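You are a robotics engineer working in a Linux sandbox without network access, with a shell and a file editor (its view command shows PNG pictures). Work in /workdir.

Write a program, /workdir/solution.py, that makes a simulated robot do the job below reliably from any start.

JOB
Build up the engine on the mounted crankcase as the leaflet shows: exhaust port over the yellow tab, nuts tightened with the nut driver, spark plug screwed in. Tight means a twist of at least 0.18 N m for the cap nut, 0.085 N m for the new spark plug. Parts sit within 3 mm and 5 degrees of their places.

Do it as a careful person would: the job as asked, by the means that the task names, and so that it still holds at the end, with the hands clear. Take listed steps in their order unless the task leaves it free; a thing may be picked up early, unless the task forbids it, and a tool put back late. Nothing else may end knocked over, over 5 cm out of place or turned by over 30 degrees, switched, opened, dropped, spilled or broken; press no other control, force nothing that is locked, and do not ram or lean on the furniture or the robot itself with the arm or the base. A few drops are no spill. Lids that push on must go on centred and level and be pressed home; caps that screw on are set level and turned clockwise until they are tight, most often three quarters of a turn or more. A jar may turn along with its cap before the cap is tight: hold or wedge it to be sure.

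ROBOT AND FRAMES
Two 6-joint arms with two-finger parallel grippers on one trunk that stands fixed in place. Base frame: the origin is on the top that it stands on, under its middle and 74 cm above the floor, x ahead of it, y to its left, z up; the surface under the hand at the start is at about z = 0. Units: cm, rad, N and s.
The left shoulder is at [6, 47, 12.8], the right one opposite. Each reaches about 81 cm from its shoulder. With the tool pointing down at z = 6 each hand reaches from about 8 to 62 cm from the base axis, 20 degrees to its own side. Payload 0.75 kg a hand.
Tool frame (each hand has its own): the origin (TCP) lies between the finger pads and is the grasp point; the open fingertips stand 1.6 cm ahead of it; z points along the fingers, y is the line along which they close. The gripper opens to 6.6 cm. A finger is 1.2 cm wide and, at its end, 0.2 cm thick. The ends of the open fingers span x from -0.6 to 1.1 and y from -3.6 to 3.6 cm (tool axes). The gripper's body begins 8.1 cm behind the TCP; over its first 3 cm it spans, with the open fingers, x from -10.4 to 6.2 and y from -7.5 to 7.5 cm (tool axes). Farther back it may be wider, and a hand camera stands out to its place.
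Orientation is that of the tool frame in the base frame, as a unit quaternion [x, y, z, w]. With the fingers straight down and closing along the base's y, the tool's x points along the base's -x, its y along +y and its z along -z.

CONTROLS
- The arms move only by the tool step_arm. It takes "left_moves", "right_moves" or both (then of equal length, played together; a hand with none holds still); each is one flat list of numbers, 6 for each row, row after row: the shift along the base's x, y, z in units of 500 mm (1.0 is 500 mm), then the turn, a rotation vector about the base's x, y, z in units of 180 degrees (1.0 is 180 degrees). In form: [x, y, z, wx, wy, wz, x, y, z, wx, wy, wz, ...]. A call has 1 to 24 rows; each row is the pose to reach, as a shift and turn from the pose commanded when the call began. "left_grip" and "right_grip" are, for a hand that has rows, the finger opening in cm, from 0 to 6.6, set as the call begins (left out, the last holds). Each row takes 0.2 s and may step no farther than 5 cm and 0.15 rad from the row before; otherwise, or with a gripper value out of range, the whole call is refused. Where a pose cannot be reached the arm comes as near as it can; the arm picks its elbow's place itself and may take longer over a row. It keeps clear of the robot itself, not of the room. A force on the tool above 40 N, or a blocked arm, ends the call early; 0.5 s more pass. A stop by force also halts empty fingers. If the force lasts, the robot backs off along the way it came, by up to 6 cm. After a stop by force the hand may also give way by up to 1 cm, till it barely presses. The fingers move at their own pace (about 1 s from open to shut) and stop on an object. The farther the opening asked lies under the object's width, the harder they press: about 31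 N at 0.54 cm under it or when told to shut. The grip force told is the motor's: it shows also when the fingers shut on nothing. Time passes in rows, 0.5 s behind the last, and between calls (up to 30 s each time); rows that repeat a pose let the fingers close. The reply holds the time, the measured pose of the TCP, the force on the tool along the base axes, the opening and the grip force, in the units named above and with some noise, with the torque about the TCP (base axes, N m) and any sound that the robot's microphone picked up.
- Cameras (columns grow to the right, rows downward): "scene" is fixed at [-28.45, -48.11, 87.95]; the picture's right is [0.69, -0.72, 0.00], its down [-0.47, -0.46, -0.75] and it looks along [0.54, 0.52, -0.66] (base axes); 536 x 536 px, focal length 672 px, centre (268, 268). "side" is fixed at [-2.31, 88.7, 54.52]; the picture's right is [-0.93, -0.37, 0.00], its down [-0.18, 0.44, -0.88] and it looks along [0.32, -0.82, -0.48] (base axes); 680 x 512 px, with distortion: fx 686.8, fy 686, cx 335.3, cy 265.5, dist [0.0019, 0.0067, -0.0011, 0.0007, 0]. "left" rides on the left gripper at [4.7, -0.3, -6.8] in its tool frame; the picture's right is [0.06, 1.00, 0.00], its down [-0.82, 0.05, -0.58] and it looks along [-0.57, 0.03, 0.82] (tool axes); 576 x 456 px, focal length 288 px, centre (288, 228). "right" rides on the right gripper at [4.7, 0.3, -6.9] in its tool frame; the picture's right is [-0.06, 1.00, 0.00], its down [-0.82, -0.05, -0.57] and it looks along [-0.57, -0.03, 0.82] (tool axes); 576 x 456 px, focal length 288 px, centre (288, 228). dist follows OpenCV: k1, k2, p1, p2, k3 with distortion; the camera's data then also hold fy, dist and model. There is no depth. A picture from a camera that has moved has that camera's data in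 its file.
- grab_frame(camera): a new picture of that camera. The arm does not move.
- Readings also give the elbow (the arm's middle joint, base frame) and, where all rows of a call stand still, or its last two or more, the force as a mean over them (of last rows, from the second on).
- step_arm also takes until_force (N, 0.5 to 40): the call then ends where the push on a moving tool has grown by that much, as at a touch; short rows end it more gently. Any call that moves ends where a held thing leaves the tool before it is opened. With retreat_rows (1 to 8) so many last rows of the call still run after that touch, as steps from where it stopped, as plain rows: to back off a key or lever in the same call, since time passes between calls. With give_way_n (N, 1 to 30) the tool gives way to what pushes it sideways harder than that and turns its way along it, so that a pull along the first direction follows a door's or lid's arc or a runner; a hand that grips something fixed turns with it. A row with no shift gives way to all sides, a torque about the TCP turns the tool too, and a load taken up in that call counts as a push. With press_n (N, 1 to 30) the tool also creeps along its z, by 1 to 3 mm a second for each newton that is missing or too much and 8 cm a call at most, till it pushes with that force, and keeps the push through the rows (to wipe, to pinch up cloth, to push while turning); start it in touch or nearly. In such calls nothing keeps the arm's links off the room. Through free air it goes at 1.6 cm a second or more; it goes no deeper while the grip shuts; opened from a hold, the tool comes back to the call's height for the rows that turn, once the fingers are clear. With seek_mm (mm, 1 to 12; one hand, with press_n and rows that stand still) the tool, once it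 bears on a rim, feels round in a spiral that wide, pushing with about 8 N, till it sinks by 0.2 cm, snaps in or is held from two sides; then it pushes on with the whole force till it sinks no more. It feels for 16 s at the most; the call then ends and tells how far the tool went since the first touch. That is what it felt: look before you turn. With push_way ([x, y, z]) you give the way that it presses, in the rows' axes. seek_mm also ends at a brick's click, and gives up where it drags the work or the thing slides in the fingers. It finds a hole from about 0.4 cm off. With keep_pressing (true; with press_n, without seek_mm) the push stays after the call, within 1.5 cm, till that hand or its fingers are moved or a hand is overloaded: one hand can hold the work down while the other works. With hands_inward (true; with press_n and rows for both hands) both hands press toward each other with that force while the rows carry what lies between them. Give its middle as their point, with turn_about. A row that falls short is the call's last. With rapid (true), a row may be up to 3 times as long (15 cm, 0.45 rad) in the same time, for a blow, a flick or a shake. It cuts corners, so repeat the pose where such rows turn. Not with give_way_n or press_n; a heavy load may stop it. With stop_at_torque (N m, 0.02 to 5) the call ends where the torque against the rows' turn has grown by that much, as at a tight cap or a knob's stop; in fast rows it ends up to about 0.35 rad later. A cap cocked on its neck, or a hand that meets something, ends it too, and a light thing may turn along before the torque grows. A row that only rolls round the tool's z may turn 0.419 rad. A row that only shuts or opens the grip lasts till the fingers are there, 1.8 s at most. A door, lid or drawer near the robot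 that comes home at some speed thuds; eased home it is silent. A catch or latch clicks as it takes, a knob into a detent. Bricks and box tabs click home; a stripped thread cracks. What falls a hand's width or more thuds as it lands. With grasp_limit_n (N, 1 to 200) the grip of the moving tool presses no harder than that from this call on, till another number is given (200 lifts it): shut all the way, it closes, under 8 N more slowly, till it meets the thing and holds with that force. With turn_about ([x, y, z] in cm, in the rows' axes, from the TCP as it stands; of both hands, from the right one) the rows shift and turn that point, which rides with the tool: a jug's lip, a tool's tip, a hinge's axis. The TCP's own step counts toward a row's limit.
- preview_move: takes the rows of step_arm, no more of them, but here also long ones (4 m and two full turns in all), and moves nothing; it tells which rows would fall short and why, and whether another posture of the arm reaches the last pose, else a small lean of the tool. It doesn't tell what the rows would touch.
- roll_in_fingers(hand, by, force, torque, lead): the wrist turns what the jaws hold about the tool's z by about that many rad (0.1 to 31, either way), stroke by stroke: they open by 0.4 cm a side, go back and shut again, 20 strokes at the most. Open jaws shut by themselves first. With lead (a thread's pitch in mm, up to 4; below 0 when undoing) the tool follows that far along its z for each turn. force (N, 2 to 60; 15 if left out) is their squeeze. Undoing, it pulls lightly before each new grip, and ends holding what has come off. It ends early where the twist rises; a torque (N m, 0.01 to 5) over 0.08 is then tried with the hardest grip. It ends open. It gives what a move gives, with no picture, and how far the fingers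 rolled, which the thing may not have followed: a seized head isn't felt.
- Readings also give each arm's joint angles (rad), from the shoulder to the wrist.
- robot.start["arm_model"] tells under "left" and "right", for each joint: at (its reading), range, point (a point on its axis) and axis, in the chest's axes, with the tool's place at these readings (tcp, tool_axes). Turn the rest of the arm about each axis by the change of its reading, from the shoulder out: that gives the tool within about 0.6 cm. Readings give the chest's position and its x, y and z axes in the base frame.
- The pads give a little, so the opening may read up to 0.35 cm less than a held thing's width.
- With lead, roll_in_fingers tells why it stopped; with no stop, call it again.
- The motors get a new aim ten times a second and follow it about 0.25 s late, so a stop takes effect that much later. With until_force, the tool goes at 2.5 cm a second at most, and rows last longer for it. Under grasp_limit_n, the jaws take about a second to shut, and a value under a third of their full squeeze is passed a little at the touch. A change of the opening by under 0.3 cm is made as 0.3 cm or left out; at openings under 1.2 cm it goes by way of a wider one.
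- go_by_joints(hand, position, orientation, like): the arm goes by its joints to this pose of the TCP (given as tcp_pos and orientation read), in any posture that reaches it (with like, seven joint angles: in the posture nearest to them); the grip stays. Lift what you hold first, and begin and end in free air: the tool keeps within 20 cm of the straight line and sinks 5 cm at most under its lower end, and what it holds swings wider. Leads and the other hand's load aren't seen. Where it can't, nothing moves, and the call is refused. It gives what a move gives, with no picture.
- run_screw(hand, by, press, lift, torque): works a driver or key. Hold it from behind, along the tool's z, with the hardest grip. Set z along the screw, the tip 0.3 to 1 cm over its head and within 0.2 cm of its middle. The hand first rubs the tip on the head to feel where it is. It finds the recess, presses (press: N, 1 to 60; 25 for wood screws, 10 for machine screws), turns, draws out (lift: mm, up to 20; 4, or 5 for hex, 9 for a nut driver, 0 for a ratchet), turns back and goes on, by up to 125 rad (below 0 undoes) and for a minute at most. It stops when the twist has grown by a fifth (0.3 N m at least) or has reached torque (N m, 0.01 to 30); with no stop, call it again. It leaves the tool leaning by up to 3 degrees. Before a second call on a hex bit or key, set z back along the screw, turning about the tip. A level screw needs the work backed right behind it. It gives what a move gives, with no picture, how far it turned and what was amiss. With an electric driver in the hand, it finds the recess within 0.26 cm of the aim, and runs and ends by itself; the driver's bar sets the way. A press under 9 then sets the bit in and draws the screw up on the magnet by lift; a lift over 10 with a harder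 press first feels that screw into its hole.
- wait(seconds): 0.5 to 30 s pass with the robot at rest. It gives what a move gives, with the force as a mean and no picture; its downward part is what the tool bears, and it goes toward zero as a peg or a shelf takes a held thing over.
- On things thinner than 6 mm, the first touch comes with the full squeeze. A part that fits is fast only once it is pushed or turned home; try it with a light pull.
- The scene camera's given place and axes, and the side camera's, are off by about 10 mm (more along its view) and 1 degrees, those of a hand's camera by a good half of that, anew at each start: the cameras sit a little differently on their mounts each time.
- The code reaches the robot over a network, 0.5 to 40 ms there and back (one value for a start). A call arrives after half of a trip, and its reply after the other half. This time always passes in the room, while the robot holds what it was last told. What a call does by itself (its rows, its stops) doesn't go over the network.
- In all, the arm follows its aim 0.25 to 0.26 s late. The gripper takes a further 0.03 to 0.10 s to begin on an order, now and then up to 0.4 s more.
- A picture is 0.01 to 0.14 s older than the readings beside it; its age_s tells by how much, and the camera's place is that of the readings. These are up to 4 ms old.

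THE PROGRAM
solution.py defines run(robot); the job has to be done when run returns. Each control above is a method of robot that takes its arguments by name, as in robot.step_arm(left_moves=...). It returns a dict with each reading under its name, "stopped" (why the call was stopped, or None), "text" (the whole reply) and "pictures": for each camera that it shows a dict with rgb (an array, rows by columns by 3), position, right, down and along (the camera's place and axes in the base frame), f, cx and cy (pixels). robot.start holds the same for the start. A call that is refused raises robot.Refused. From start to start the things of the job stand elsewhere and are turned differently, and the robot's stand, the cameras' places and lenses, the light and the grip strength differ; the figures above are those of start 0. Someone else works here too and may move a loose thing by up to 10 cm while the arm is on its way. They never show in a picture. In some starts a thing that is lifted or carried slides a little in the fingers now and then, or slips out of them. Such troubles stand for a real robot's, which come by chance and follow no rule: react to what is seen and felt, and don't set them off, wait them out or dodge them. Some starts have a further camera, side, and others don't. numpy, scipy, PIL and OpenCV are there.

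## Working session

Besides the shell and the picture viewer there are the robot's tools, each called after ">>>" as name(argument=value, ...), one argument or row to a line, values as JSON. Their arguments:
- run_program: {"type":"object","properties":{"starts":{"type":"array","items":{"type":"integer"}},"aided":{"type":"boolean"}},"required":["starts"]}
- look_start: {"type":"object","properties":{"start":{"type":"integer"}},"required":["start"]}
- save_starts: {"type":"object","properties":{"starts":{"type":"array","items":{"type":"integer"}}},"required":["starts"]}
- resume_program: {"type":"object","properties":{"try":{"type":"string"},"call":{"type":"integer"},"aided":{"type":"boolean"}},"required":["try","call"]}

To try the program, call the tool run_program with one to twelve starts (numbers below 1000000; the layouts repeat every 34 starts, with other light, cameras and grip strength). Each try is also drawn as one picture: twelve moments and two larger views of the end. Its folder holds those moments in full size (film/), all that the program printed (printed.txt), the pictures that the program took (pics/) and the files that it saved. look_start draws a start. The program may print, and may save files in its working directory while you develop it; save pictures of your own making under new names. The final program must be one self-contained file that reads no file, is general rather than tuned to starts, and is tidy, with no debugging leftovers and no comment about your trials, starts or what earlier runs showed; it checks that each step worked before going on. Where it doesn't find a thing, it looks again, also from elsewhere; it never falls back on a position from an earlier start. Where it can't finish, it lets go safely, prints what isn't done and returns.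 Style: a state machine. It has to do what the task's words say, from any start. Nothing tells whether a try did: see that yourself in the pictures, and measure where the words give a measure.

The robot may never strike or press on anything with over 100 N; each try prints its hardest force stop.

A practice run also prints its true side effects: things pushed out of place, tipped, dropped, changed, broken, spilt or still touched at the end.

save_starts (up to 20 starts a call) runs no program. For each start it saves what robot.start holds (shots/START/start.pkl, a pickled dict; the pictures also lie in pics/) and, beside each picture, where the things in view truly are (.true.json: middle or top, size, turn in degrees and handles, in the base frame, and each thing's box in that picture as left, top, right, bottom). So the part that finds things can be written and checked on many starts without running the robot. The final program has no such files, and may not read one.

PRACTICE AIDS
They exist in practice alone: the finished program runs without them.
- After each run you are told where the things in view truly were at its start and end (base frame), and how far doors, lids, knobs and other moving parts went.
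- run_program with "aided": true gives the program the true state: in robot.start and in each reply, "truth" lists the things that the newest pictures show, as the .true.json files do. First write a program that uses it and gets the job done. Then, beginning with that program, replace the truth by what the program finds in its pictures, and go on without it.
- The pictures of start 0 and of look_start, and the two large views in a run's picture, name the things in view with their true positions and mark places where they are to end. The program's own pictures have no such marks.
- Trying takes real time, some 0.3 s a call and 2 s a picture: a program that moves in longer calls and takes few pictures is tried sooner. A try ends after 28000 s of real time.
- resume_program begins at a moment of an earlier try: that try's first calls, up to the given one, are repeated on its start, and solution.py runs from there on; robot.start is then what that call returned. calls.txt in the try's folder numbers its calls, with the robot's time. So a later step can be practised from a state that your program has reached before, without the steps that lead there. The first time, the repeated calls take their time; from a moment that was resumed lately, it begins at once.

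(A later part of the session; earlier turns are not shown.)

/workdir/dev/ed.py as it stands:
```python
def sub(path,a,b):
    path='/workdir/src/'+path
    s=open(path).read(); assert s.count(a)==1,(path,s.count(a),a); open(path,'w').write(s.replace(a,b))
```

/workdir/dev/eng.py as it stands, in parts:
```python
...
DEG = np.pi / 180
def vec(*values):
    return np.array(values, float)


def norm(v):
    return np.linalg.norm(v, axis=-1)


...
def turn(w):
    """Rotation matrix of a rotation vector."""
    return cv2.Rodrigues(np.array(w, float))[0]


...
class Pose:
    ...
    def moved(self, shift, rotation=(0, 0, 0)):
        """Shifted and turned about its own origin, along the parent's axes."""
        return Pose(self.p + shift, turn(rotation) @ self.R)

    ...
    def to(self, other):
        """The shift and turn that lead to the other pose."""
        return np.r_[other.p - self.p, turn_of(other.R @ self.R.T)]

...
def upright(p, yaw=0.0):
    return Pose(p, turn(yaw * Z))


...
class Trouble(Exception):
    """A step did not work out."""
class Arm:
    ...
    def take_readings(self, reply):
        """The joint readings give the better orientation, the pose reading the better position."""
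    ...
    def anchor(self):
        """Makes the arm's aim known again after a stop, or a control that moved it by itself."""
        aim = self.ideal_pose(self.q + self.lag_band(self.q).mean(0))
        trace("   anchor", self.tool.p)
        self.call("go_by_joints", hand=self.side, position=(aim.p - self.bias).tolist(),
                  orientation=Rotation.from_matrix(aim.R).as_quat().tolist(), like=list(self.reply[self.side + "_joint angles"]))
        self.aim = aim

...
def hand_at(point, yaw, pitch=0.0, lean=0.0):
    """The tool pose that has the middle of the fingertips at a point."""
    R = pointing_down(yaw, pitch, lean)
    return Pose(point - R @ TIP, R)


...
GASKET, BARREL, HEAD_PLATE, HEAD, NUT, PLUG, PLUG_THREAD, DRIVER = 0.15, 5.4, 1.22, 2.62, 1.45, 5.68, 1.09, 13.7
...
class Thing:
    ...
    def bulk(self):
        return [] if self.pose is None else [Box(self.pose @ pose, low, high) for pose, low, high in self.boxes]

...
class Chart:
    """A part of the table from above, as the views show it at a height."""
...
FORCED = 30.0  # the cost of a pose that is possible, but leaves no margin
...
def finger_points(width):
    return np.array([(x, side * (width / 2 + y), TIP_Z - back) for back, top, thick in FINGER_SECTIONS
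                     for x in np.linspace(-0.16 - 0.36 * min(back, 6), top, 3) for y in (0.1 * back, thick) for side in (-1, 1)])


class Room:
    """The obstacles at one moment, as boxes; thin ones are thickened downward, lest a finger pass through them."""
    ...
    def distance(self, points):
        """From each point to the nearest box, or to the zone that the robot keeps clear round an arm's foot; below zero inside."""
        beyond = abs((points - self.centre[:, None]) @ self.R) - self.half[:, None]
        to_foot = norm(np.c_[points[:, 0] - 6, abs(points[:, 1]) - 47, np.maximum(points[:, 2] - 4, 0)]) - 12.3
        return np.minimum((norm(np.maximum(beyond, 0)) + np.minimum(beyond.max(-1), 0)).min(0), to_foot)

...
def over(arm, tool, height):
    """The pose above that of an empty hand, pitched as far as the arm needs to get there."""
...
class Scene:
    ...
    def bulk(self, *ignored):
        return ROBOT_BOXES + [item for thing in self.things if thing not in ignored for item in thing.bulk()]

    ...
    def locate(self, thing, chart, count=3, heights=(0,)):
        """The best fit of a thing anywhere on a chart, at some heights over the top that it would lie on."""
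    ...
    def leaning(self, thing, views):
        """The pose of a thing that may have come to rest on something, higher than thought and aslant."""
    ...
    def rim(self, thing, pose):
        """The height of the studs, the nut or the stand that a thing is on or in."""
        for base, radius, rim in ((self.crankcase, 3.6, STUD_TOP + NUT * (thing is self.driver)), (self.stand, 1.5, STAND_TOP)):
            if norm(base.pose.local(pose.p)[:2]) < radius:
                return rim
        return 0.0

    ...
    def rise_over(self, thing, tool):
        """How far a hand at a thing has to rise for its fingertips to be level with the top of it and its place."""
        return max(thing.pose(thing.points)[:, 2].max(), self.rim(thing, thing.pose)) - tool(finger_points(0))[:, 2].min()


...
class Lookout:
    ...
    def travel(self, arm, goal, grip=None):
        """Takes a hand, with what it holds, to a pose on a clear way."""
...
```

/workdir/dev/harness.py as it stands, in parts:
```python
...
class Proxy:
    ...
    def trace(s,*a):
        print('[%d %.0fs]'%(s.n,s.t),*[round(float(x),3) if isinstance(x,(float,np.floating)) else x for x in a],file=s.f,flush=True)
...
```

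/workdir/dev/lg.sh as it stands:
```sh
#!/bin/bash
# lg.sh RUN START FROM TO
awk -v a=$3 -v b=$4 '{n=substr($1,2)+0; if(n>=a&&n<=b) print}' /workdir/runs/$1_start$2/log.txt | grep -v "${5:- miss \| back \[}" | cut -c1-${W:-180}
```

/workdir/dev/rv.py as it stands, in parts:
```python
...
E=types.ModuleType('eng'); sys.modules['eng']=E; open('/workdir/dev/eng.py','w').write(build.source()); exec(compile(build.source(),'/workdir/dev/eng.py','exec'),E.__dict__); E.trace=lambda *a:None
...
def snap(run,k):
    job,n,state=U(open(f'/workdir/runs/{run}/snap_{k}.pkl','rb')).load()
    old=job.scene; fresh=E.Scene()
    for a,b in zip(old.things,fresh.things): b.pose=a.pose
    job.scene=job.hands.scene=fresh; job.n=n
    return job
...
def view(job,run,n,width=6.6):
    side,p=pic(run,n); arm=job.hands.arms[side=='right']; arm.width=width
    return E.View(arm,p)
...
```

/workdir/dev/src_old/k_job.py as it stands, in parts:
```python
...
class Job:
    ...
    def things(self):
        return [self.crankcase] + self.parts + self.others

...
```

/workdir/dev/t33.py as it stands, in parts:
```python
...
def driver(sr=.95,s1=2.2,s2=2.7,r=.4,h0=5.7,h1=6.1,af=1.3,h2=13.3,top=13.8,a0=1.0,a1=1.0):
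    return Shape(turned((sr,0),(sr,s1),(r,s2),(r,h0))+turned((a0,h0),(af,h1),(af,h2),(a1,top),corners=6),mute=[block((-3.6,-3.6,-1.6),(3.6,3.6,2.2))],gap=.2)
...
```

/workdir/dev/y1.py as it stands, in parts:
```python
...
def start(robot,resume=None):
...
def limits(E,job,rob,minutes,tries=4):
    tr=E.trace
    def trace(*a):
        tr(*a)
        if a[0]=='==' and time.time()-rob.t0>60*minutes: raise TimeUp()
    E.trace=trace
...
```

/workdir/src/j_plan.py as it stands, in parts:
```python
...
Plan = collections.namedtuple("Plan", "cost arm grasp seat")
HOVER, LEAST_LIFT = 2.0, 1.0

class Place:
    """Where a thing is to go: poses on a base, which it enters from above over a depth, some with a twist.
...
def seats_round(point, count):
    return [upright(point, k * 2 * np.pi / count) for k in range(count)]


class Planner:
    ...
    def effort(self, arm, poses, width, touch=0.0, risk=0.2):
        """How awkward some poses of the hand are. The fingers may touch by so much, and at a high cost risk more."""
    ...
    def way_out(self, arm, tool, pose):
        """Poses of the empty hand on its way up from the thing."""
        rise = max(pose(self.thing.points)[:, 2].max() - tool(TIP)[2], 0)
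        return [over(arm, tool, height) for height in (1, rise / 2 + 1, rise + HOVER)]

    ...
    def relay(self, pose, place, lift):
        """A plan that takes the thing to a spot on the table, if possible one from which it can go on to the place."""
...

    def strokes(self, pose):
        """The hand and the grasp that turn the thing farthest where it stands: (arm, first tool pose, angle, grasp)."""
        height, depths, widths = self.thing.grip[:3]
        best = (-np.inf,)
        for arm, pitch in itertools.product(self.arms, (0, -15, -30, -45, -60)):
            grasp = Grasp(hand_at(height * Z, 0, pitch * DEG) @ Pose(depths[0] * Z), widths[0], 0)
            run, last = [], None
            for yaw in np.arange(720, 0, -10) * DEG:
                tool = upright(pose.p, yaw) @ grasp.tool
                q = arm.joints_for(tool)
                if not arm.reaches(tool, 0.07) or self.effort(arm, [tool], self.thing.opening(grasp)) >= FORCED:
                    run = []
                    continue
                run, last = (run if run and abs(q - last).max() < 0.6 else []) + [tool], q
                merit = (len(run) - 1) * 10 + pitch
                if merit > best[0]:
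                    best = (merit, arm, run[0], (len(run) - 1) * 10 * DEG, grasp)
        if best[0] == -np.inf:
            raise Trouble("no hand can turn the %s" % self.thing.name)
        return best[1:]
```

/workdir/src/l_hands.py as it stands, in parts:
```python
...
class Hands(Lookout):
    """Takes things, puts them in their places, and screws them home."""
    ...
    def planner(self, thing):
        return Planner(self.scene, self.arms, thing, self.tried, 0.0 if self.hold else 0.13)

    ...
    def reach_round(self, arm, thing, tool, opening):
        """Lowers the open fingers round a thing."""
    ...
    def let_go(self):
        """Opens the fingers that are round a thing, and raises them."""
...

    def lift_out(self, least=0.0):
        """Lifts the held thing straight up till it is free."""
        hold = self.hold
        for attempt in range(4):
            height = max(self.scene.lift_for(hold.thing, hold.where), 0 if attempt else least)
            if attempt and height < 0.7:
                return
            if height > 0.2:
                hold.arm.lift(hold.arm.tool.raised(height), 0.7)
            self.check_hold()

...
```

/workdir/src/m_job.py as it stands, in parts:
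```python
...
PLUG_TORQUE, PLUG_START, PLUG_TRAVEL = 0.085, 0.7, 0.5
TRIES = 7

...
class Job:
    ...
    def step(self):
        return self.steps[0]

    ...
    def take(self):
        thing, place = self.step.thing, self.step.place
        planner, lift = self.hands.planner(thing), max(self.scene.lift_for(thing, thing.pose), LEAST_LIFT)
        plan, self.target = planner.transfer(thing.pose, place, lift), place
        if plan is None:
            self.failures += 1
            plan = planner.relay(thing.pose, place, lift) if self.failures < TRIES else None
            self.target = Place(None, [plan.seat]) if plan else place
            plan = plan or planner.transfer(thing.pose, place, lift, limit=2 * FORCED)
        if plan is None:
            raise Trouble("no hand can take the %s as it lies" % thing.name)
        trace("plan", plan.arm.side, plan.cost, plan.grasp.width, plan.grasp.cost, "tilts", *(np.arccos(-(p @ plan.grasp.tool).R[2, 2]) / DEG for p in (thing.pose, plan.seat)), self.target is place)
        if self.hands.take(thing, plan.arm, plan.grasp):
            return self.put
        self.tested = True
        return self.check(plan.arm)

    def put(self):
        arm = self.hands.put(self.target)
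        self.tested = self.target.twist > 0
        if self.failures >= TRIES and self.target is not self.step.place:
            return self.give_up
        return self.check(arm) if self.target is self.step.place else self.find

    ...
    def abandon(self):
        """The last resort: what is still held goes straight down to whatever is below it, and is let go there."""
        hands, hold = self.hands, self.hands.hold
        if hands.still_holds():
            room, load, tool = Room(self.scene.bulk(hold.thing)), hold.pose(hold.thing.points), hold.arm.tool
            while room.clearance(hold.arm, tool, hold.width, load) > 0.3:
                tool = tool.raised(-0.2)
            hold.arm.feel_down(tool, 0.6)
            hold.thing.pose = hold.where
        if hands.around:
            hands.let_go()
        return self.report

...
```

```bash
cd /workdir && grep -n "port\|TROUBLE" runs/02[45]_start*/log.txt | grep -v report | cut -c1-150 | head -120
```

```text
runs/024_start136/log.txt:133:[113 222s] port -82.387 []
runs/024_start136/log.txt:135:[115 224s] port -82.387 [0.45]
runs/024_start136/log.txt:174:[143 262s] port 0.136 []
runs/024_start136/log.txt:176:[146 266s] port 0.136 [0.5]
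runs/024_start136/log.txt:741:[652 1362s] TROUBLE the driver's stand is not where it was
runs/024_start136/log.txt:756:[659 1369s] TROUBLE the driver's stand is not where it was
runs/024_start136/log.txt:771:[666 1375s] TROUBLE the driver's stand is not where it was
runs/024_start137/log.txt:131:[112 239s] port -126.222 []
runs/024_start137/log.txt:133:[115 243s] port -126.222 [0.36]
runs/024_start137/log.txt:179:[159 308s] port -0.493 []
runs/024_start137/log.txt:181:[162 312s] port -0.493 [0.5]
runs/024_start138/log.txt:67:[90 201s] TROUBLE the left arm was stopped on its way
runs/024_start138/log.txt:92:[118 257s] port 2.712 []
runs/024_start138/log.txt:94:[121 262s] port 2.712 [0.5]
runs/024_start138/log.txt:134:[156 306s] port 0.26 [0.42]
runs/024_start138/log.txt:135:[156 306s] port 0.26 [0.42]
runs/024_start139/log.txt:125:[122 241s] port 98.691 []
runs/024_start139/log.txt:129:[126 249s] port 98.691 []
runs/024_start139/log.txt:130:[126 249s] port -171.31 []
runs/024_start139/log.txt:134:[132 261s] port -171.31 [0.02]
runs/024_start139/log.txt:135:[132 261s] port -81.309 []
runs/024_start139/log.txt:137:[134 264s] port -81.309 [0.04]
runs/024_start139/log.txt:138:[134 264s] port 8.69 []
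runs/024_start139/log.txt:140:[136 267s] port 8.69 [0.]
runs/024_start139/log.txt:170:[169 314s] port 90.065 []
runs/024_start139/log.txt:172:[171 318s] port 90.065 [0.36]
runs/024_start139/log.txt:218:[208 367s] port -1.529 []
runs/024_start139/log.txt:220:[212 375s] port -1.529 [0.52]
runs/024_start139/log.txt:242:[226 395s] TROUBLE the left arm was stopped on its way
runs/024_start141/log.txt:88:[88 205s] TROUBLE the left arm was stopped on its way
runs/024_start141/log.txt:170:[179 378s] port -165.202 []
runs/024_start141/log.txt:172:[181 381s] port -165.202 [-0.04]
runs/024_start141/log.txt:173:[181 381s] port -75.203 [0.01]
runs/024_start141/log.txt:174:[181 381s] port -75.203 [0.01]
runs/024_start141/log.txt:175:[181 381s] port 14.798 []
runs/024_start141/log.txt:177:[188 392s] port 14.798 [0.5]
runs/024_start141/log.txt:224:[229 455s] port 0.921 []
runs/024_start141/log.txt:226:[232 459s] port 0.921 [0.52]
runs/024_start141/log.txt:277:[269 514s] TROUBLE the head is not where it was
runs/024_start144/log.txt:125:[109 229s] port 25.04 []
runs/024_start144/log.txt:127:[112 235s] port 25.04 [0.53]
runs/024_start144/log.txt:169:[143 273s] port 0.362 []
runs/024_start144/log.txt:171:[146 278s] port 0.362 [0.5]
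runs/024_start144/log.txt:348:[287 521s] TROUBLE the right hand met something on its way down
runs/024_start148/log.txt:109:[124 261s] port 159.359 []
runs/024_start148/log.txt:111:[126 264s] port 159.359 [0.11]
runs/024_start148/log.txt:112:[126 264s] port -110.64 []
runs/024_start148/log.txt:114:[130 273s] port -110.64 [0.51]
runs/024_start148/log.txt:131:[143 291s] TROUBLE the right arm was stopped on its way
runs/024_start148/log.txt:149:[164 334s] port -99.422 []
runs/024_start148/log.txt:151:[167 341s] port -99.422 [0.4]
runs/024_start148/log.txt:167:[179 361s] TROUBLE the right arm was stopped on its way
runs/024_start148/log.txt:201:[228 463s] port -75.97 []
runs/024_start148/log.txt:203:[232 471s] port -75.97 [0.39]
runs/024_start148/log.txt:251:[271 524s] port -0.264 []
runs/024_start148/log.txt:253:[275 533s] port -0.264 [0.51]
runs/024_start150/log.txt:136:[107 226s] port 81.222 []
runs/024_start150/log.txt:138:[110 234s] port 81.222 [0.58]
runs/024_start150/log.txt:177:[139 276s] port 0.07 []
runs/024_start150/log.txt:179:[142 280s] port 0.07 [0.46]
runs/024_start150/log.txt:438:[366 649s] TROUBLE the cap nut 3 slipped out of the fingers
runs/024_start150/log.txt:789:[749 1587s] TROUBLE the fingers lost what they were turning
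runs/024_start150/log.txt:905:[907 1874s] TROUBLE the nut driver is nowhere to be seen
runs/024_start150/log.txt:935:[952 1957s] TROUBLE the nut driver is nowhere to be seen
runs/024_start150/log.txt:965:[995 2036s] TROUBLE the nut driver is nowhere to be seen
runs/024_start150/log.txt:995:[1038 2116s] TROUBLE the nut driver is nowhere to be seen
runs/024_start150/log.txt:1025:[1084 2202s] TROUBLE the nut driver is nowhere to be seen
runs/024_start150/log.txt:1058:[1128 2286s] TROUBLE no hand can take the nut driver as it lies
runs/024_start154/log.txt:120:[114 233s] port 90.259 []
runs/024_start154/log.txt:122:[117 236s] port 90.259 [0.38]
runs/024_start154/log.txt:165:[152 282s] port 0.204 [0.45]
runs/024_start154/log.txt:166:[152 282s] port 0.204 [0.45]
runs/024_start159/log.txt:141:[112 228s] port -178.369 []
runs/024_start159/log.txt:143:[114 233s] port -178.369 [0.39]
runs/024_start159/log.txt:194:[158 288s] port 0.124 []
runs/024_start159/log.txt:196:[161 292s] port 0.124 [0.51]
runs/024_start159/log.txt:843:[796 1723s] TROUBLE the nut driver does not go into its place
runs/024_start159/log.txt:901:[854 1795s] TROUBLE the nut driver does not go into its place
runs/024_start165/log.txt:111:[107 226s] port 12.846 []
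runs/024_start165/log.txt:113:[109 228s] port 12.846 [0.53]
runs/024_start165/log.txt:156:[145 274s] port 0.165 []
runs/024_start165/log.txt:158:[148 278s] port 0.165 [0.5]
runs/024_start167/log.txt:122:[105 219s] port 129.882 []
runs/024_start167/log.txt:124:[107 224s] port 129.882 [-0.22]
runs/024_start167/log.txt:125:[107 224s] port -140.118 []
runs/024_start167/log.txt:127:[109 228s] port -140.118 [0.1]
runs/024_start167/log.txt:128:[109 228s] port -50.118 []
runs/024_start167/log.txt:130:[111 231s] port -50.118 [0.54]
runs/024_start167/log.txt:169:[138 264s] port -0.139 []
runs/024_start167/log.txt:171:[141 269s] port -0.139 [0.47]
runs/024_start167/log.txt:741:[654 1242s] TROUBLE the nut driver does not go into its place
runs/024_start167/log.txt:798:[713 1320s] TROUBLE the nut driver does not go into its place
runs/025_start174/log.txt:126:[108 228s] port 20.942 []
runs/025_start174/log.txt:128:[110 232s] port 20.942 [0.43]
runs/025_start174/log.txt:166:[138 270s] port 0.895 []
runs/025_start174/log.txt:168:[141 274s] port 0.895 [0.47]
runs/025_start174/log.txt:270:[218 396s] TROUBLE the right hand was stopped on its way up
runs/025_start176/log.txt:127:[117 245s] port 169.255 []
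runs/025_start176/log.txt:129:[121 251s] port 169.255 [0.1]
runs/025_start176/log.txt:130:[121 251s] port -100.745 []
runs/025_start176/log.txt:132:[125 258s] port -100.745 [-0.03]
runs/025_start176/log.txt:133:[125 258s] port -10.745 []
runs/025_start176/log.txt:135:[130 269s] port -10.745 [-0.1]
runs/025_start176/log.txt:136:[130 269s] port 79.255 [0.01]
runs/025_start176/log.txt:137:[130 269s] port 79.255 [0.01]
runs/025_start176/log.txt:147:[147 304s] port 169.19 []
runs/025_start176/log.txt:149:[150 310s] port 169.19 [0.32]
runs/025_start176/log.txt:192:[186 357s] port 0.002 []
runs/025_start176/log.txt:194:[189 362s] port 0.002 [0.51]
runs/025_start177/log.txt:135:[107 212s] port 10.764 []
runs/025_start177/log.txt:139:[112 218s] port 10.764 [0.48]
runs/025_start177/log.txt:188:[156 270s] port -0.614 []
runs/025_start177/log.txt:190:[159 275s] port -0.614 [0.52]
runs/025_start177/log.txt:385:[312 513s] TROUBLE the cap nut 3 can't be put in its place as it is held
runs/025_start179/log.txt:129:[110 228s] port 86.481 []
runs/025_start179/log.txt:131:[112 233s] port 86.481 [0.47]
runs/025_start179/log.txt:147:[124 251s] TROUBLE the left arm was stopped on its way
runs/025_start179/log.txt:166:[142 285s] port 72.374 []
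runs/025_start179/log.txt:168:[144 288s] port 72.374 [0.43]
runs/025_start179/log.txt:219:[186 343s] port 0.182 []
```

```bash
cd /workdir && W=150 dev/lg.sh 025 202 100 200 | head -80; cat dev/a1.py
```

```text
[100 220s] probe [0.03 0.01 5.93] asked 6.0 [ 1.8 -1.8  4.4]
[101 222s] probe [ 0.03 -0.    4.62] asked 4.7 [ 0.9 -2.3  4.3]
[102 223s] probe [-0.04  0.11  3.32] asked 3.4 [ 1.2 -1.6  3.9]
[104 225s] probe [0.02 0.06 2.04] asked 2.1 [ 0.6 -1.5  4.6]
[105 226s] probe [0.06 0.04 0.92] asked 0.779 [ 1.5 -0.9 11.2]
[105 226s] released [0.06 0.04 0.92]
[108 232s]    look
[108 232s] confirm base gasket 0.775 182.951 tint 0.853 [ 0.01 -0.04  0.18] [-0.   -0.35 -0.45]
[108 232s] == decide fit the base gasket
[108 232s] off seat [ 0.01 -0.04  0.18] [-0.   -0.35 -0.45]
[108 232s] == advance fit the base gasket
[108 232s] SNAP 1 call 108 real 524
[108 232s] == find fit the barrel
[111 238s]    look
[111 238s] confirm barrel 0.991 231.851 tint 0.0 [ 0.06 -0.06  0.  ] [-0.05  0.09 -0.04]
[111 238s] port 119.074 []
[111 238s] port 119.074 []
[111 238s] port -150.926 []
[114 244s]    look
[114 244s] port -150.926 [-0.01]
[114 244s] port -60.926 []
[116 248s]    look
[116 248s] port -60.926 [0.02]
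[116 248s] port 29.074 []
[118 251s]    look
[118 251s] port 29.074 [-0.08]
[118 251s] == decide fit the barrel
[118 251s] off seat [24.24 26.96 -9.9 ] [ -0.32  -0.02 119.26]
[118 251s] == take fit the barrel
[118 251s] plan left 0.823 6.0 0.0 tilts 29.855 29.706 True
[122 259s]    look
[122 259s] confirm barrel 0.035 8.175 tint -0.233 [ 0.33 -0.01  0.  ] [-0.    0.14  0.08]
[122 259s] TROUBLE the barrel is not where it was
[122 259s] == recover fit the barrel
[122 259s]    anchor [50.68 23.53  8.77]
[123 260s]    anchor [ 30.04 -50.04  32.03]
[124 261s] == find fit the barrel
[127 266s]    look
[129 270s]    look
[129 270s] leaning 0.095 [51.46 22.69  3.97] 18.859
[129 270s] confirm barrel 0.063 29.678 tint -0.229 [ 0.46  0.05 -0.  ] [-0.01  0.01 -0.66]
[129 270s] == search fit the barrel
[131 274s]    look
[133 278s]    look
[136 286s]    look
[136 286s] located gasket rest 0.978 0.793
[136 286s] located barrel 0.929 0.975
[138 291s]    look
[140 295s]    look
[140 295s] leaning 0.954 [60.47 22.6   2.61] 0.405
[140 295s] confirm barrel 0.954 446.303 tint 0.0 [-0.    0.   -0.09] [-0.25 -0.28 -0.  ]
[140 295s] port 121.805 []
[140 295s] port 121.805 []
[140 295s] port -148.194 []
[140 295s] port -148.194 []
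[140 295s] port -58.195 [0.01]
[140 295s] port -58.195 [0.01]
[140 295s] port 31.806 []
[143 302s]    look
[143 302s] port 31.806 [-0.02]
[143 302s] == decide fit the barrel
[143 302s] off seat [33.42 25.7  -9.95] [ -0.81  -0.11 121.99]
[143 302s] == take fit the barrel
[143 302s] plan left 0.175 6.0 0.0 tilts 15.362 15.0 False
[147 311s]    look
[147 311s] confirm barrel 0.971 227.103 tint 0.514 [ 0.01  0.02 -0.03] [ 0.25 -0.12 -0.11]
[159 323s] gripped 5.95 6.0 [-0.08  0.04  0.11] [-7.2  2.3  2.4]
[161 324s]    look
[161 324s] in hand [ 0.05  0.   -0.02] [-0.09 -0.08  0.11] 0.88 178.579 5.95
[161 324s] == put fit the barrel
[161 324s] carry 0.071
[164 330s]    look
[164 330s] in hand [-0.16  0.    0.63] [-0.05 -0.94 -0.02] 0.898 186.795 5.95
[167 333s] probe [ 0.01 -0.05 -0.11] asked -0.15 [ 6.5 -1.6 12.6]
[167 333s] released [ 0.01 -0.05 -0.11]
[169 337s] == find fit the barrel
[171 338s]    look
[173 342s]    look
[173 342s] leaning 0.998 [45.06 32.95  2.6 ] 0.397
[173 342s] confirm barrel 0.996 466.0 tint 0.504 [-0.    0.02 -0.1 ] [-0.15 -0.02  0.  ]
from rv import *
run=sys.argv[1]; ns=[int(a) for a in sys.argv[2:]]
ims=[pic(run,n)[1]['rgb'][...,::-1].copy() for n in ns]
for im,n in zip(ims,ns): cv2.putText(im,str(n),(5,25),0,.8,(0,0,255),2)
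while len(ims)%3: ims.append(0*ims[0])
cv2.imwrite('/workdir/view/a.png',np.vstack([np.hstack(ims[k:k+3]) for k in range(0,len(ims),3)]))
```

```bash
cd /workdir && W=170 dev/lg.sh 025 195 500 720 | head -110; ls runs/025_start195; ls runs/025_start195/film
```

```text
calls.txt
eng_used.py
film
film.png
log.txt
moves.pkl
pics
printed.txt
snap_0.pkl
snap_1.pkl
snap_2.pkl
snap_3.pkl
snap_4.pkl
snap_5.pkl
snap_6.pkl
snap_7.pkl
snap_8.pkl
solution.py
00_0s.png
01_28s.png
02_52s.png
03_109s.png
04_136s.png
05_199s.png
06_248s.png
07_309s.png
08_381s.png
09_475s.png
10_593s.png
11_725s.png
```

```bash
cd /workdir && W=170 dev/lg.sh 025 195 380 720 | tail -110
```

```text
[380 632s] released [ 0.08 -0.02  0.24]
[382 635s]    regain [ 0.04  0.66 -1.2   0.    0.83  0.07]
[382 635s]    anchor [34.17  5.44 22.37]
[384 636s]    look
[384 636s] confirm cap nut 4 0.863 167.354 tint 0.0 [ 0.   -0.03  0.21] [-0.2  -0.3  -0.67]
[384 636s] == decide start cap nut 4
[384 636s] off seat [ 0.   -0.03  0.21] [-0.22 -0.06 -0.7 ]
[384 636s] == advance start cap nut 4
[384 636s] SNAP 8 call 384 real 1181
[384 636s] == find tighten cap nut 1
[386 638s]    look
[386 638s] confirm nut driver 0.831 353.194 tint 1.0 [0.08 0.02 0.08] [-0.12 -0.03 -0.04]
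[386 638s] == decide tighten cap nut 1
[386 638s] off seat [ 20.36 -36.94 -15.65] [-0.07 -0.12 -7.91]
[386 638s] == take tighten cap nut 1
[386 638s] plan right 1.527 2.58 0.0 tilts 29.943 30.0 True
[390 647s]    look
[390 647s] confirm nut driver 0.708 122.45 tint 1.0 [-0.05 -0.05  0.03] [-0.14  0.08  0.39]
[393 654s] gripped 2.52 2.58 [ 0.03 -0.08  0.19] [-1.3 -1.8  3.9]
[395 655s]    look
[395 655s] in hand [ 0.02 -0.01  0.01] [ 0.04  0.11 -0.02] 0.85 233.667 2.52
[395 655s] == put tighten cap nut 1
[395 655s] carry 1.131
[396 658s]   > step_arm {} | stopped in row 6 (right hand): the held thing left the tool; the commanded pose is now the measured one | stopped in row 6 (right hand): the 
[396 658s] TROUBLE the right arm was stopped on its way
[396 658s] == recover tighten cap nut 1
[396 658s]    anchor [29.95 50.09 31.98]
[397 659s]    anchor [ 46.56 -13.52  22.  ]
[399 661s] == find tighten cap nut 1
[402 665s]    look
[405 670s]    look
[405 670s] leaning 0.238 [ 45.99 -12.86   7.02] 8.132
[405 670s] confirm nut driver 0.163 127.805 tint 0.169 [ 0.56  0.14 -0.02] [ 1.27 -0.61  2.74]
[405 670s] == search tighten cap nut 1
[407 676s]    look
[409 680s]    look
[411 684s]    look
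[411 684s] located peg board 1.158 0.931
[411 684s] located nut driver 1.078 0.705
[413 687s]    look
[415 691s]    look
[415 691s] leaning 0.686 [ 45.41 -25.98   1.42] 89.849
[415 691s] confirm nut driver 0.66 530.301 tint 1.0 [0. 0. 0.] [ 0.07  0.32 -0.04]
[415 691s] == decide tighten cap nut 1
[415 691s] off seat [ 16.78 -24.23 -15.93] [ 85.24 -29.91  17.47]
[415 691s] == take tighten cap nut 1
[415 691s] TROUBLE no hand can take the nut driver as it lies
[415 691s] == recover tighten cap nut 1
[415 691s]    anchor [29.72 50.08 31.98]
[416 695s]    anchor [ 47.31 -31.32   9.89]
[417 696s] == find tighten cap nut 1
[419 699s]    look
[421 703s]    look
[421 703s] leaning 0.646 [ 45.4  -25.97   1.4 ] 89.91
[421 703s] confirm nut driver 0.645 517.07 tint 1.0 [ 0. -0.  0.] [ 0.01  0.03 -0.  ]
[421 703s] == decide tighten cap nut 1
[421 703s] off seat [ 16.78 -24.23 -15.94] [ 85.2  -30.18  17.71]
[421 703s] == take tighten cap nut 1
[421 703s] TROUBLE no hand can take the nut driver as it lies
[421 703s] == recover tighten cap nut 1
[421 703s]    anchor [29.83 50.06 32.14]
[422 707s]    anchor [ 47.3  -31.34   9.97]
[423 708s] == find tighten cap nut 1
[425 712s]    look
[427 715s]    look
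[427 715s] leaning 0.658 [ 45.39 -25.95   1.41] 89.871
[427 715s] confirm nut driver 0.638 510.966 tint 1.0 [ 0.  0. -0.] [ 0.06  0.27 -0.03]
[427 715s] == decide tighten cap nut 1
[427 715s] off seat [ 16.77 -24.21 -15.93] [ 85.26 -29.92  17.41]
[427 715s] == take tighten cap nut 1
[427 715s] TROUBLE no hand can take the nut driver as it lies
[427 715s] == recover tighten cap nut 1
[427 715s]    anchor [29.75 50.06 32.07]
[428 720s]    anchor [ 47.19 -31.35   9.86]
[429 720s] == give_up tighten cap nut 1
[429 720s] == finish tighten cap nut 1
[430 725s] == report tighten cap nut 1
```

View /workdir/runs/025_start195/film.png

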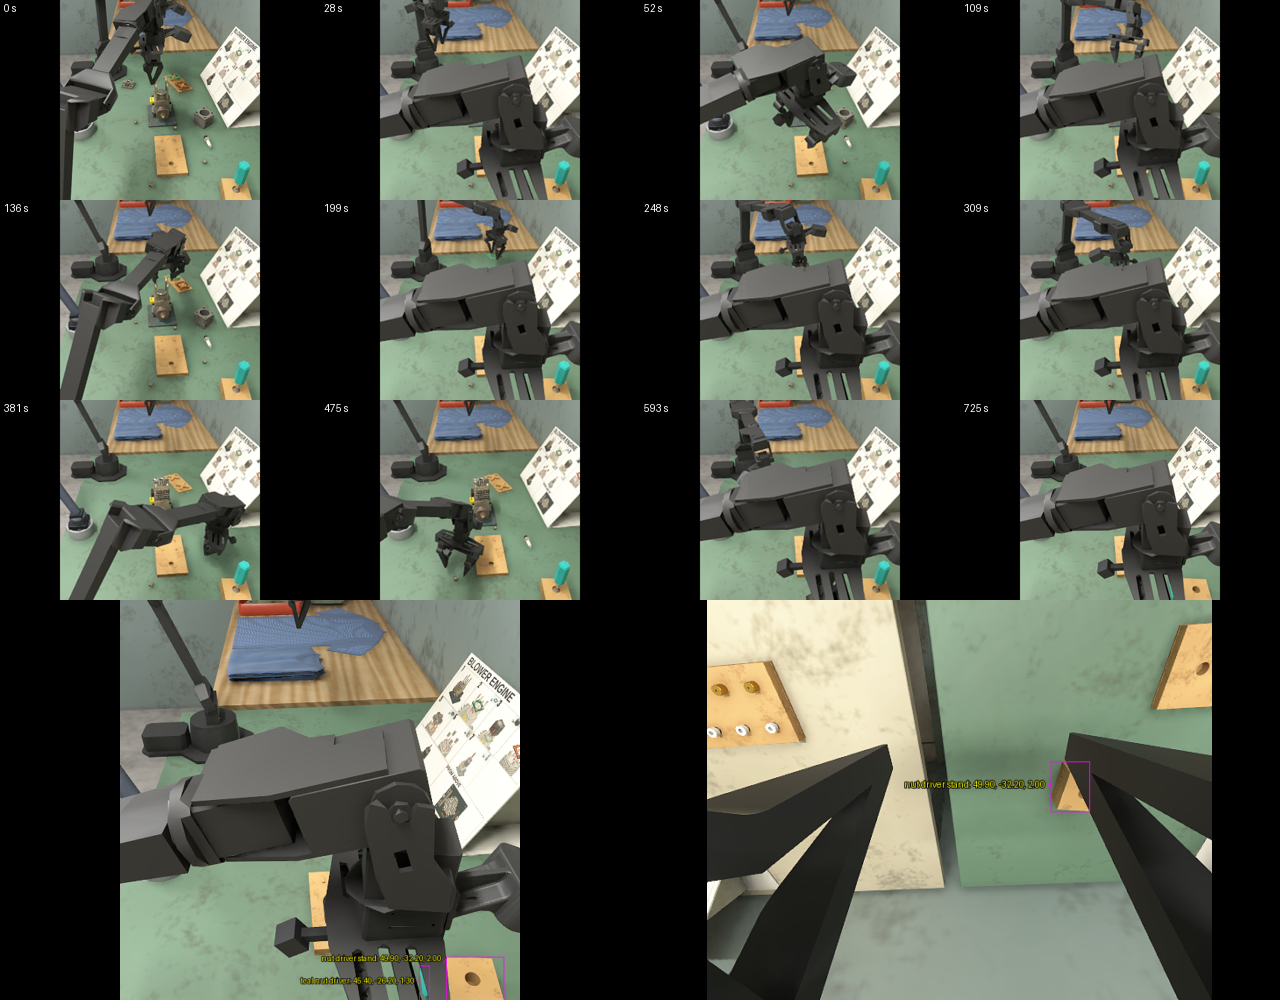

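```bash
cd /workdir/dev && python3 a1.py 025_start195 409 413 415
```

```text
(no output)
```

View /workdir/view/a.png

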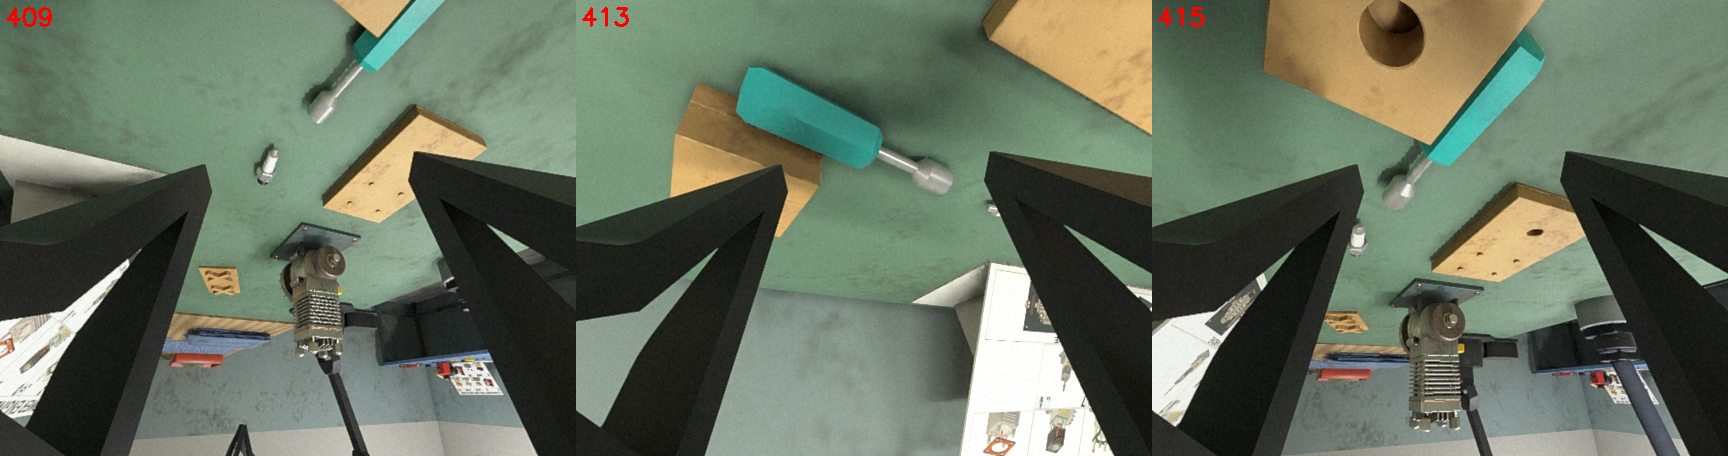

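```bash
cd /workdir/dev && cat > e2.py <<'EOF'
from ed import sub
sub('j_plan.py','HOVER, LEAST_LIFT = 2.0, 1.0','HOVER, LEAST_LIFT, SHOVE = 2.0, 1.0, 4.5')
sub('j_plan.py','''    def strokes(self, pose):''','''    def shove(self, opening):
        """How the fingertips can push the thing from behind into the open: (arm, first tool pose, shift)."""
        pose, own, best = self.thing.pose, Room(self.thing.bulk()), (FORCED,)
        points, middle = pose(self.thing.points) + 0.3 * Z, pose(self.thing.centre)
        target = np.r_[middle[:2], min(middle[2], points[:, 2].min() + 0.3)]
        for heading in np.arange(0, 360, 15) * DEG:
            way = turn(heading * Z) @ X
            gaps = [self.things.distance(points + far * way).min() for far in np.linspace(0, SHOVE, 7)]
            if min(gaps) < min(gaps[0], 0.5) - 0.15:
                continue
            crowding = 2 * max(4 - gaps[-1], 0) + 0.2 * norm(middle + SHOVE * way - 30 * X)
            for arm, yaw, pitch in itertools.product(self.arms, (0, np.pi), (0, -20, -35)):
                tool = hand_at(target, heading + yaw, pitch * np.cos(yaw) * DEG)
                while own.distance(tool(finger_points(opening))).min() < 0.6:
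                    tool = tool.moved(-0.3 * way)
                poses = self.way_out(arm, tool, pose)[::-1] + [tool.moved(far * way) for far in np.linspace(0, SHOVE, 4)]
                cost = crowding + (pitch == 0) + self.effort(arm, poses + self.way_out(arm, poses[-1], pose), opening, self.touch)
                best = min(best, (cost, arm, tool, SHOVE * way), key=lambda item: item[0])
        if best[0] == FORCED:
            raise Trouble("no hand can take or push the %s as it lies" % self.thing.name)
        trace("shove", best[0], best[1].side, best[2].p, best[2].R[:, 2], best[3])
        return best[1:]

    def strokes(self, pose):''')
sub('l_hands.py','''    def lift_out(self, least=0.0):''','''    def shove(self, thing):
        """Pushes a thing a little way along the table."""
        opening = 0.45 * thing.grip.widths[0]
        arm, tool, shift = self.planner(thing).shove(opening)
        self.travel(arm, over(arm, tool, self.scene.rise_over(thing, tool) + HOVER), opening)
        self.reach_round(arm, thing, tool, opening)
        arm.feel_toward(tool.moved(shift), 0.5)
        thing.pose = thing.pose.moved(0.87 * tool.to(arm.tool)[:3] * (1, 1, 0))
        arm.feel_toward(arm.tool.moved(-0.15 * shift))
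        self.let_go()

    def lift_out(self, least=0.0):''')
sub('m_job.py','''        if plan is None:
            raise Trouble("no hand can take the %s as it lies" % thing.name)
''','''        if plan is None:
            return self.shove
''')
sub('m_job.py','''    def put(self):''','''    def shove(self):
        """No hand can take the thing as it lies; unless it is on the studs or in the stand, it is pushed free."""
        thing = self.step.thing
        if self.failures >= TRIES or self.scene.rim(thing, thing.pose):
            raise Trouble("no hand can take the %s" % thing.name)
        self.hands.shove(thing)
        return self.find

    def put(self):''')
sub('m_job.py','TRIES = 7','TRIES = 9')
EOF
python3 e2.py && sed -i 's/feel_down/feel_toward/g' ../src/*.py && grep -n feel_ ../src/*.py | cut -c1-120
cat > a7.py <<'EOF'
from rv import *
E.trace=print
job=snap('025_start195',8); sc=job.scene; H=job.hands
vs=[view(job,'025_start195',n) for n in (413,415)]
d=sc.driver
fit=sc.locate(d,Chart(vs,vec(35,-38),vec(57,-14),.12)); d.pose=fit.pose; d.pose=sc.leaning(d,vs); print(d.pose(d.centre),d.pose.R[:,2])
for k in range(2):
    t0=time.time(); P=H.planner(d); place=Place(sc.nuts[0], seats_round(0 * Z, 6), NUT, Hands.engage)
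    r=P.relay(d.pose,place,2); print('relay',r and r.cost,time.time()-t0)
    t0=time.time(); arm,tool,shift=P.shove(.45*2.58); print(time.time()-t0); d.pose=d.pose.moved(.87*shift)
EOF
python3 a7.py
```

```text
../src/b_arm.py:184:    def feel_toward(self, tool, step=0.3, **options):
../src/l_hands.py:110:            arm.feel_toward(tool.raised(-TOUCH))
../src/l_hands.py:130:        arm.feel_toward(tool.moved(shift), 0.5)
../src/l_hands.py:132:        arm.feel_toward(arm.tool.moved(-0.15 * shift))
../src/l_hands.py:230:        hold.arm.feel_toward(hold.tool_for(seat, height), step, **options)
../src/m_job.py:181:            hold.arm.feel_toward(tool, 0.6)
located nut driver 0.9922523835807355 0.6275129914283752
leaning 0.6846323609352112 [ 45.41 -25.97   1.42] 89.8494223028345
[ 45.41 -25.97   1.42] [-0.14 -0.99  0.  ]
relay None 1.1123454570770264
shove 7.2703206925882675 right [ 49.03 -23.89   2.08] [-0.3  -0.17 -0.94] [-3.9  -2.25  0.  ]
3.399681329727173
relay 1.7718300227296795 2.2721829414367676
shove 7.323438348923976 right [ 44.34 -19.26   2.08] [-0.09 -0.33 -0.94] [-1.16 -4.35  0.  ]
3.900923013687134
```

```bash
cd /workdir && ls dev/*.py | tr '\n' ' '; cat > solution.py <<'EOF'
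import sys; sys.path.insert(0,'/workdir/dev')
from y1 import *
def run(robot):
    E,job,rob,state=start(robot,'/workdir/runs/025_start195/snap_8.pkl'); limits(E,job,rob,40)
    for a in job.hands.arms: a.take_readings(robot.start); a.anchor()
    job.scene.driver.pose=E.upright((45,-25,0)); job.failures=1
    job.steps=job.steps[:1]
    try: job.run(job.search)
    except TimeUp: rob.trace('TIME UP')
    except Exception: rob.trace(traceback.format_exc()); raise
EOF
```

```text
dev/a1.py dev/a2.py dev/a3.py dev/a4.py dev/a5.py dev/a6.py dev/a7.py dev/ba.py dev/ba2.py dev/data.py dev/e1.py dev/e2.py dev/e3.py dev/ed.py dev/eng.py dev/fake.py dev/fitarm.py dev/fr2.py dev/fr3.py dev/harness.py dev/kin.py dev/m1.py dev/m2.py dev/off.py dev/pba.py dev/plot.py dev/rect.py dev/rv.py dev/sf.py dev/t1.py dev/t10.py dev/t11.py dev/t12.py dev/t13.py dev/t14.py dev/t15.py dev/t16.py dev/t17.py dev/t18.py dev/t19.py dev/t2.py dev/t20.py dev/t21.py dev/t22.py dev/t23.py dev/t24.py dev/t25.py dev/t26.py dev/t27.py dev/t28.py dev/t29.py dev/t3.py dev/t30.py dev/t31.py dev/t32.py dev/t33.py dev/t34.py dev/t35.py dev/t4.py dev/t5.py dev/t6.py dev/t7.py dev/t8.py dev/t9.py dev/u1.py dev/u10.py dev/u11.py dev/u12.py dev/u13.py dev/u14.py dev/u15.py dev/u2.py dev/u3.py dev/u4.py dev/u5.py dev/u6.py dev/u7.py dev/u8.py dev/u9.py dev/v0.py dev/v1.py dev/v2.py dev/v3.py dev/v4.py dev/v5.py dev/w1.py dev/w10.py dev/w11.py dev/w12.py dev/w13.py dev/w14.py dev/w15.py dev/w16.py dev/w17.py dev/w18.py dev/w19.py dev/w2.py dev/w20.py dev/w21.py dev/w22.py dev/w23.py dev/w24.py dev/w3.py dev/w4.py dev/w5.py dev/w6.py dev/w7.py dev/w8.py dev/w9.py dev/x1.py dev/x2.py dev/x3.py dev/y1.py dev/y2.py dev/y3.py dev/y4.py dev/y5.py dev/z1.py dev/z10.py dev/z11.py dev/z2.py dev/z3.py dev/z4.py dev/z5.py dev/z6.py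 dev/z7.py dev/z8.py dev/z9.py 
```

>>> resume_program(
  try="025_start195",
  call=415,
  aided=true,
)

```text
start 195: the program ran to its end; ended at 1037 s after 165 calls; force stops 0; side effects: none; picture: runs/026_start195/film.png
truly, at the start (base frame, cm): green base gasket middle [41.4, 36.6, 1.6], turned -71.0 degrees; finned cylinder barrel middle [48.4, 1.3, 2.7], turned -145.0 degrees; copper head gasket middle [44.6, 27.5, 1.6], turned -71.0 degrees; cylinder head middle [17.6, 32.1, 1.3], turned -20.0 degrees; cap nut middle [36.7, -2.0, 0.7], turned -110.0 degrees; cap nut middle [21.1, 2.9, 0.7], turned 168.0 degrees; cap nut middle [25.9, -26.2, 0.7], turned 143.0 degrees; cap nut middle [44.3, -19.2, 0.7], turned 41.0 degrees; new spark plug middle [47.7, -10.7, 1.0], turned 6.0 degrees; peg board middle [32.9, -15.1, 1.0], turned -91.0 degrees; gasket rest middle [43.0, 32.0, 0.8], turned -71.0 degrees; teal nut driver middle [49.9, -32.2, 8.5], turned -98.0 degrees; engine leaflet middle [66.5, 17.7, 13.3], turned -88.0 degrees; nut driver stand middle [49.9, -32.2, 2.0], turned -98.0 degrees
truly, at the end (base frame, cm): green base gasket middle [32.0, 7.0, 9.9], turned -180.0 degrees; finned cylinder barrel middle [31.4, 7.0, 12.6], turned -90.0 degrees; copper head gasket middle [32.1, 7.0, 15.4], turned 90.0 degrees; cylinder head middle [32.0, 7.0, 16.8], turned 90.0 degrees; cap nut middle [29.9, 9.1, 18.1], turned 165.0 degrees; cap nut middle [34.1, 4.9, 18.1], turned 45.0 degrees; cap nut middle [34.1, 9.1, 18.1], turned 30.0 degrees; cap nut middle [29.8, 4.8, 17.4], turned -54.0 degrees; new spark plug middle [47.7, -10.7, 1.0], turned 6.0 degrees; gasket rest middle [43.0, 32.0, 0.8], turned -71.0 degrees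; nut driver stand middle [49.9, -32.2, 2.0], turned -98.0 degrees
Trouble: the right arm was stopped on its way.
Done: tighten cap nut 1.
The engine is built.
```

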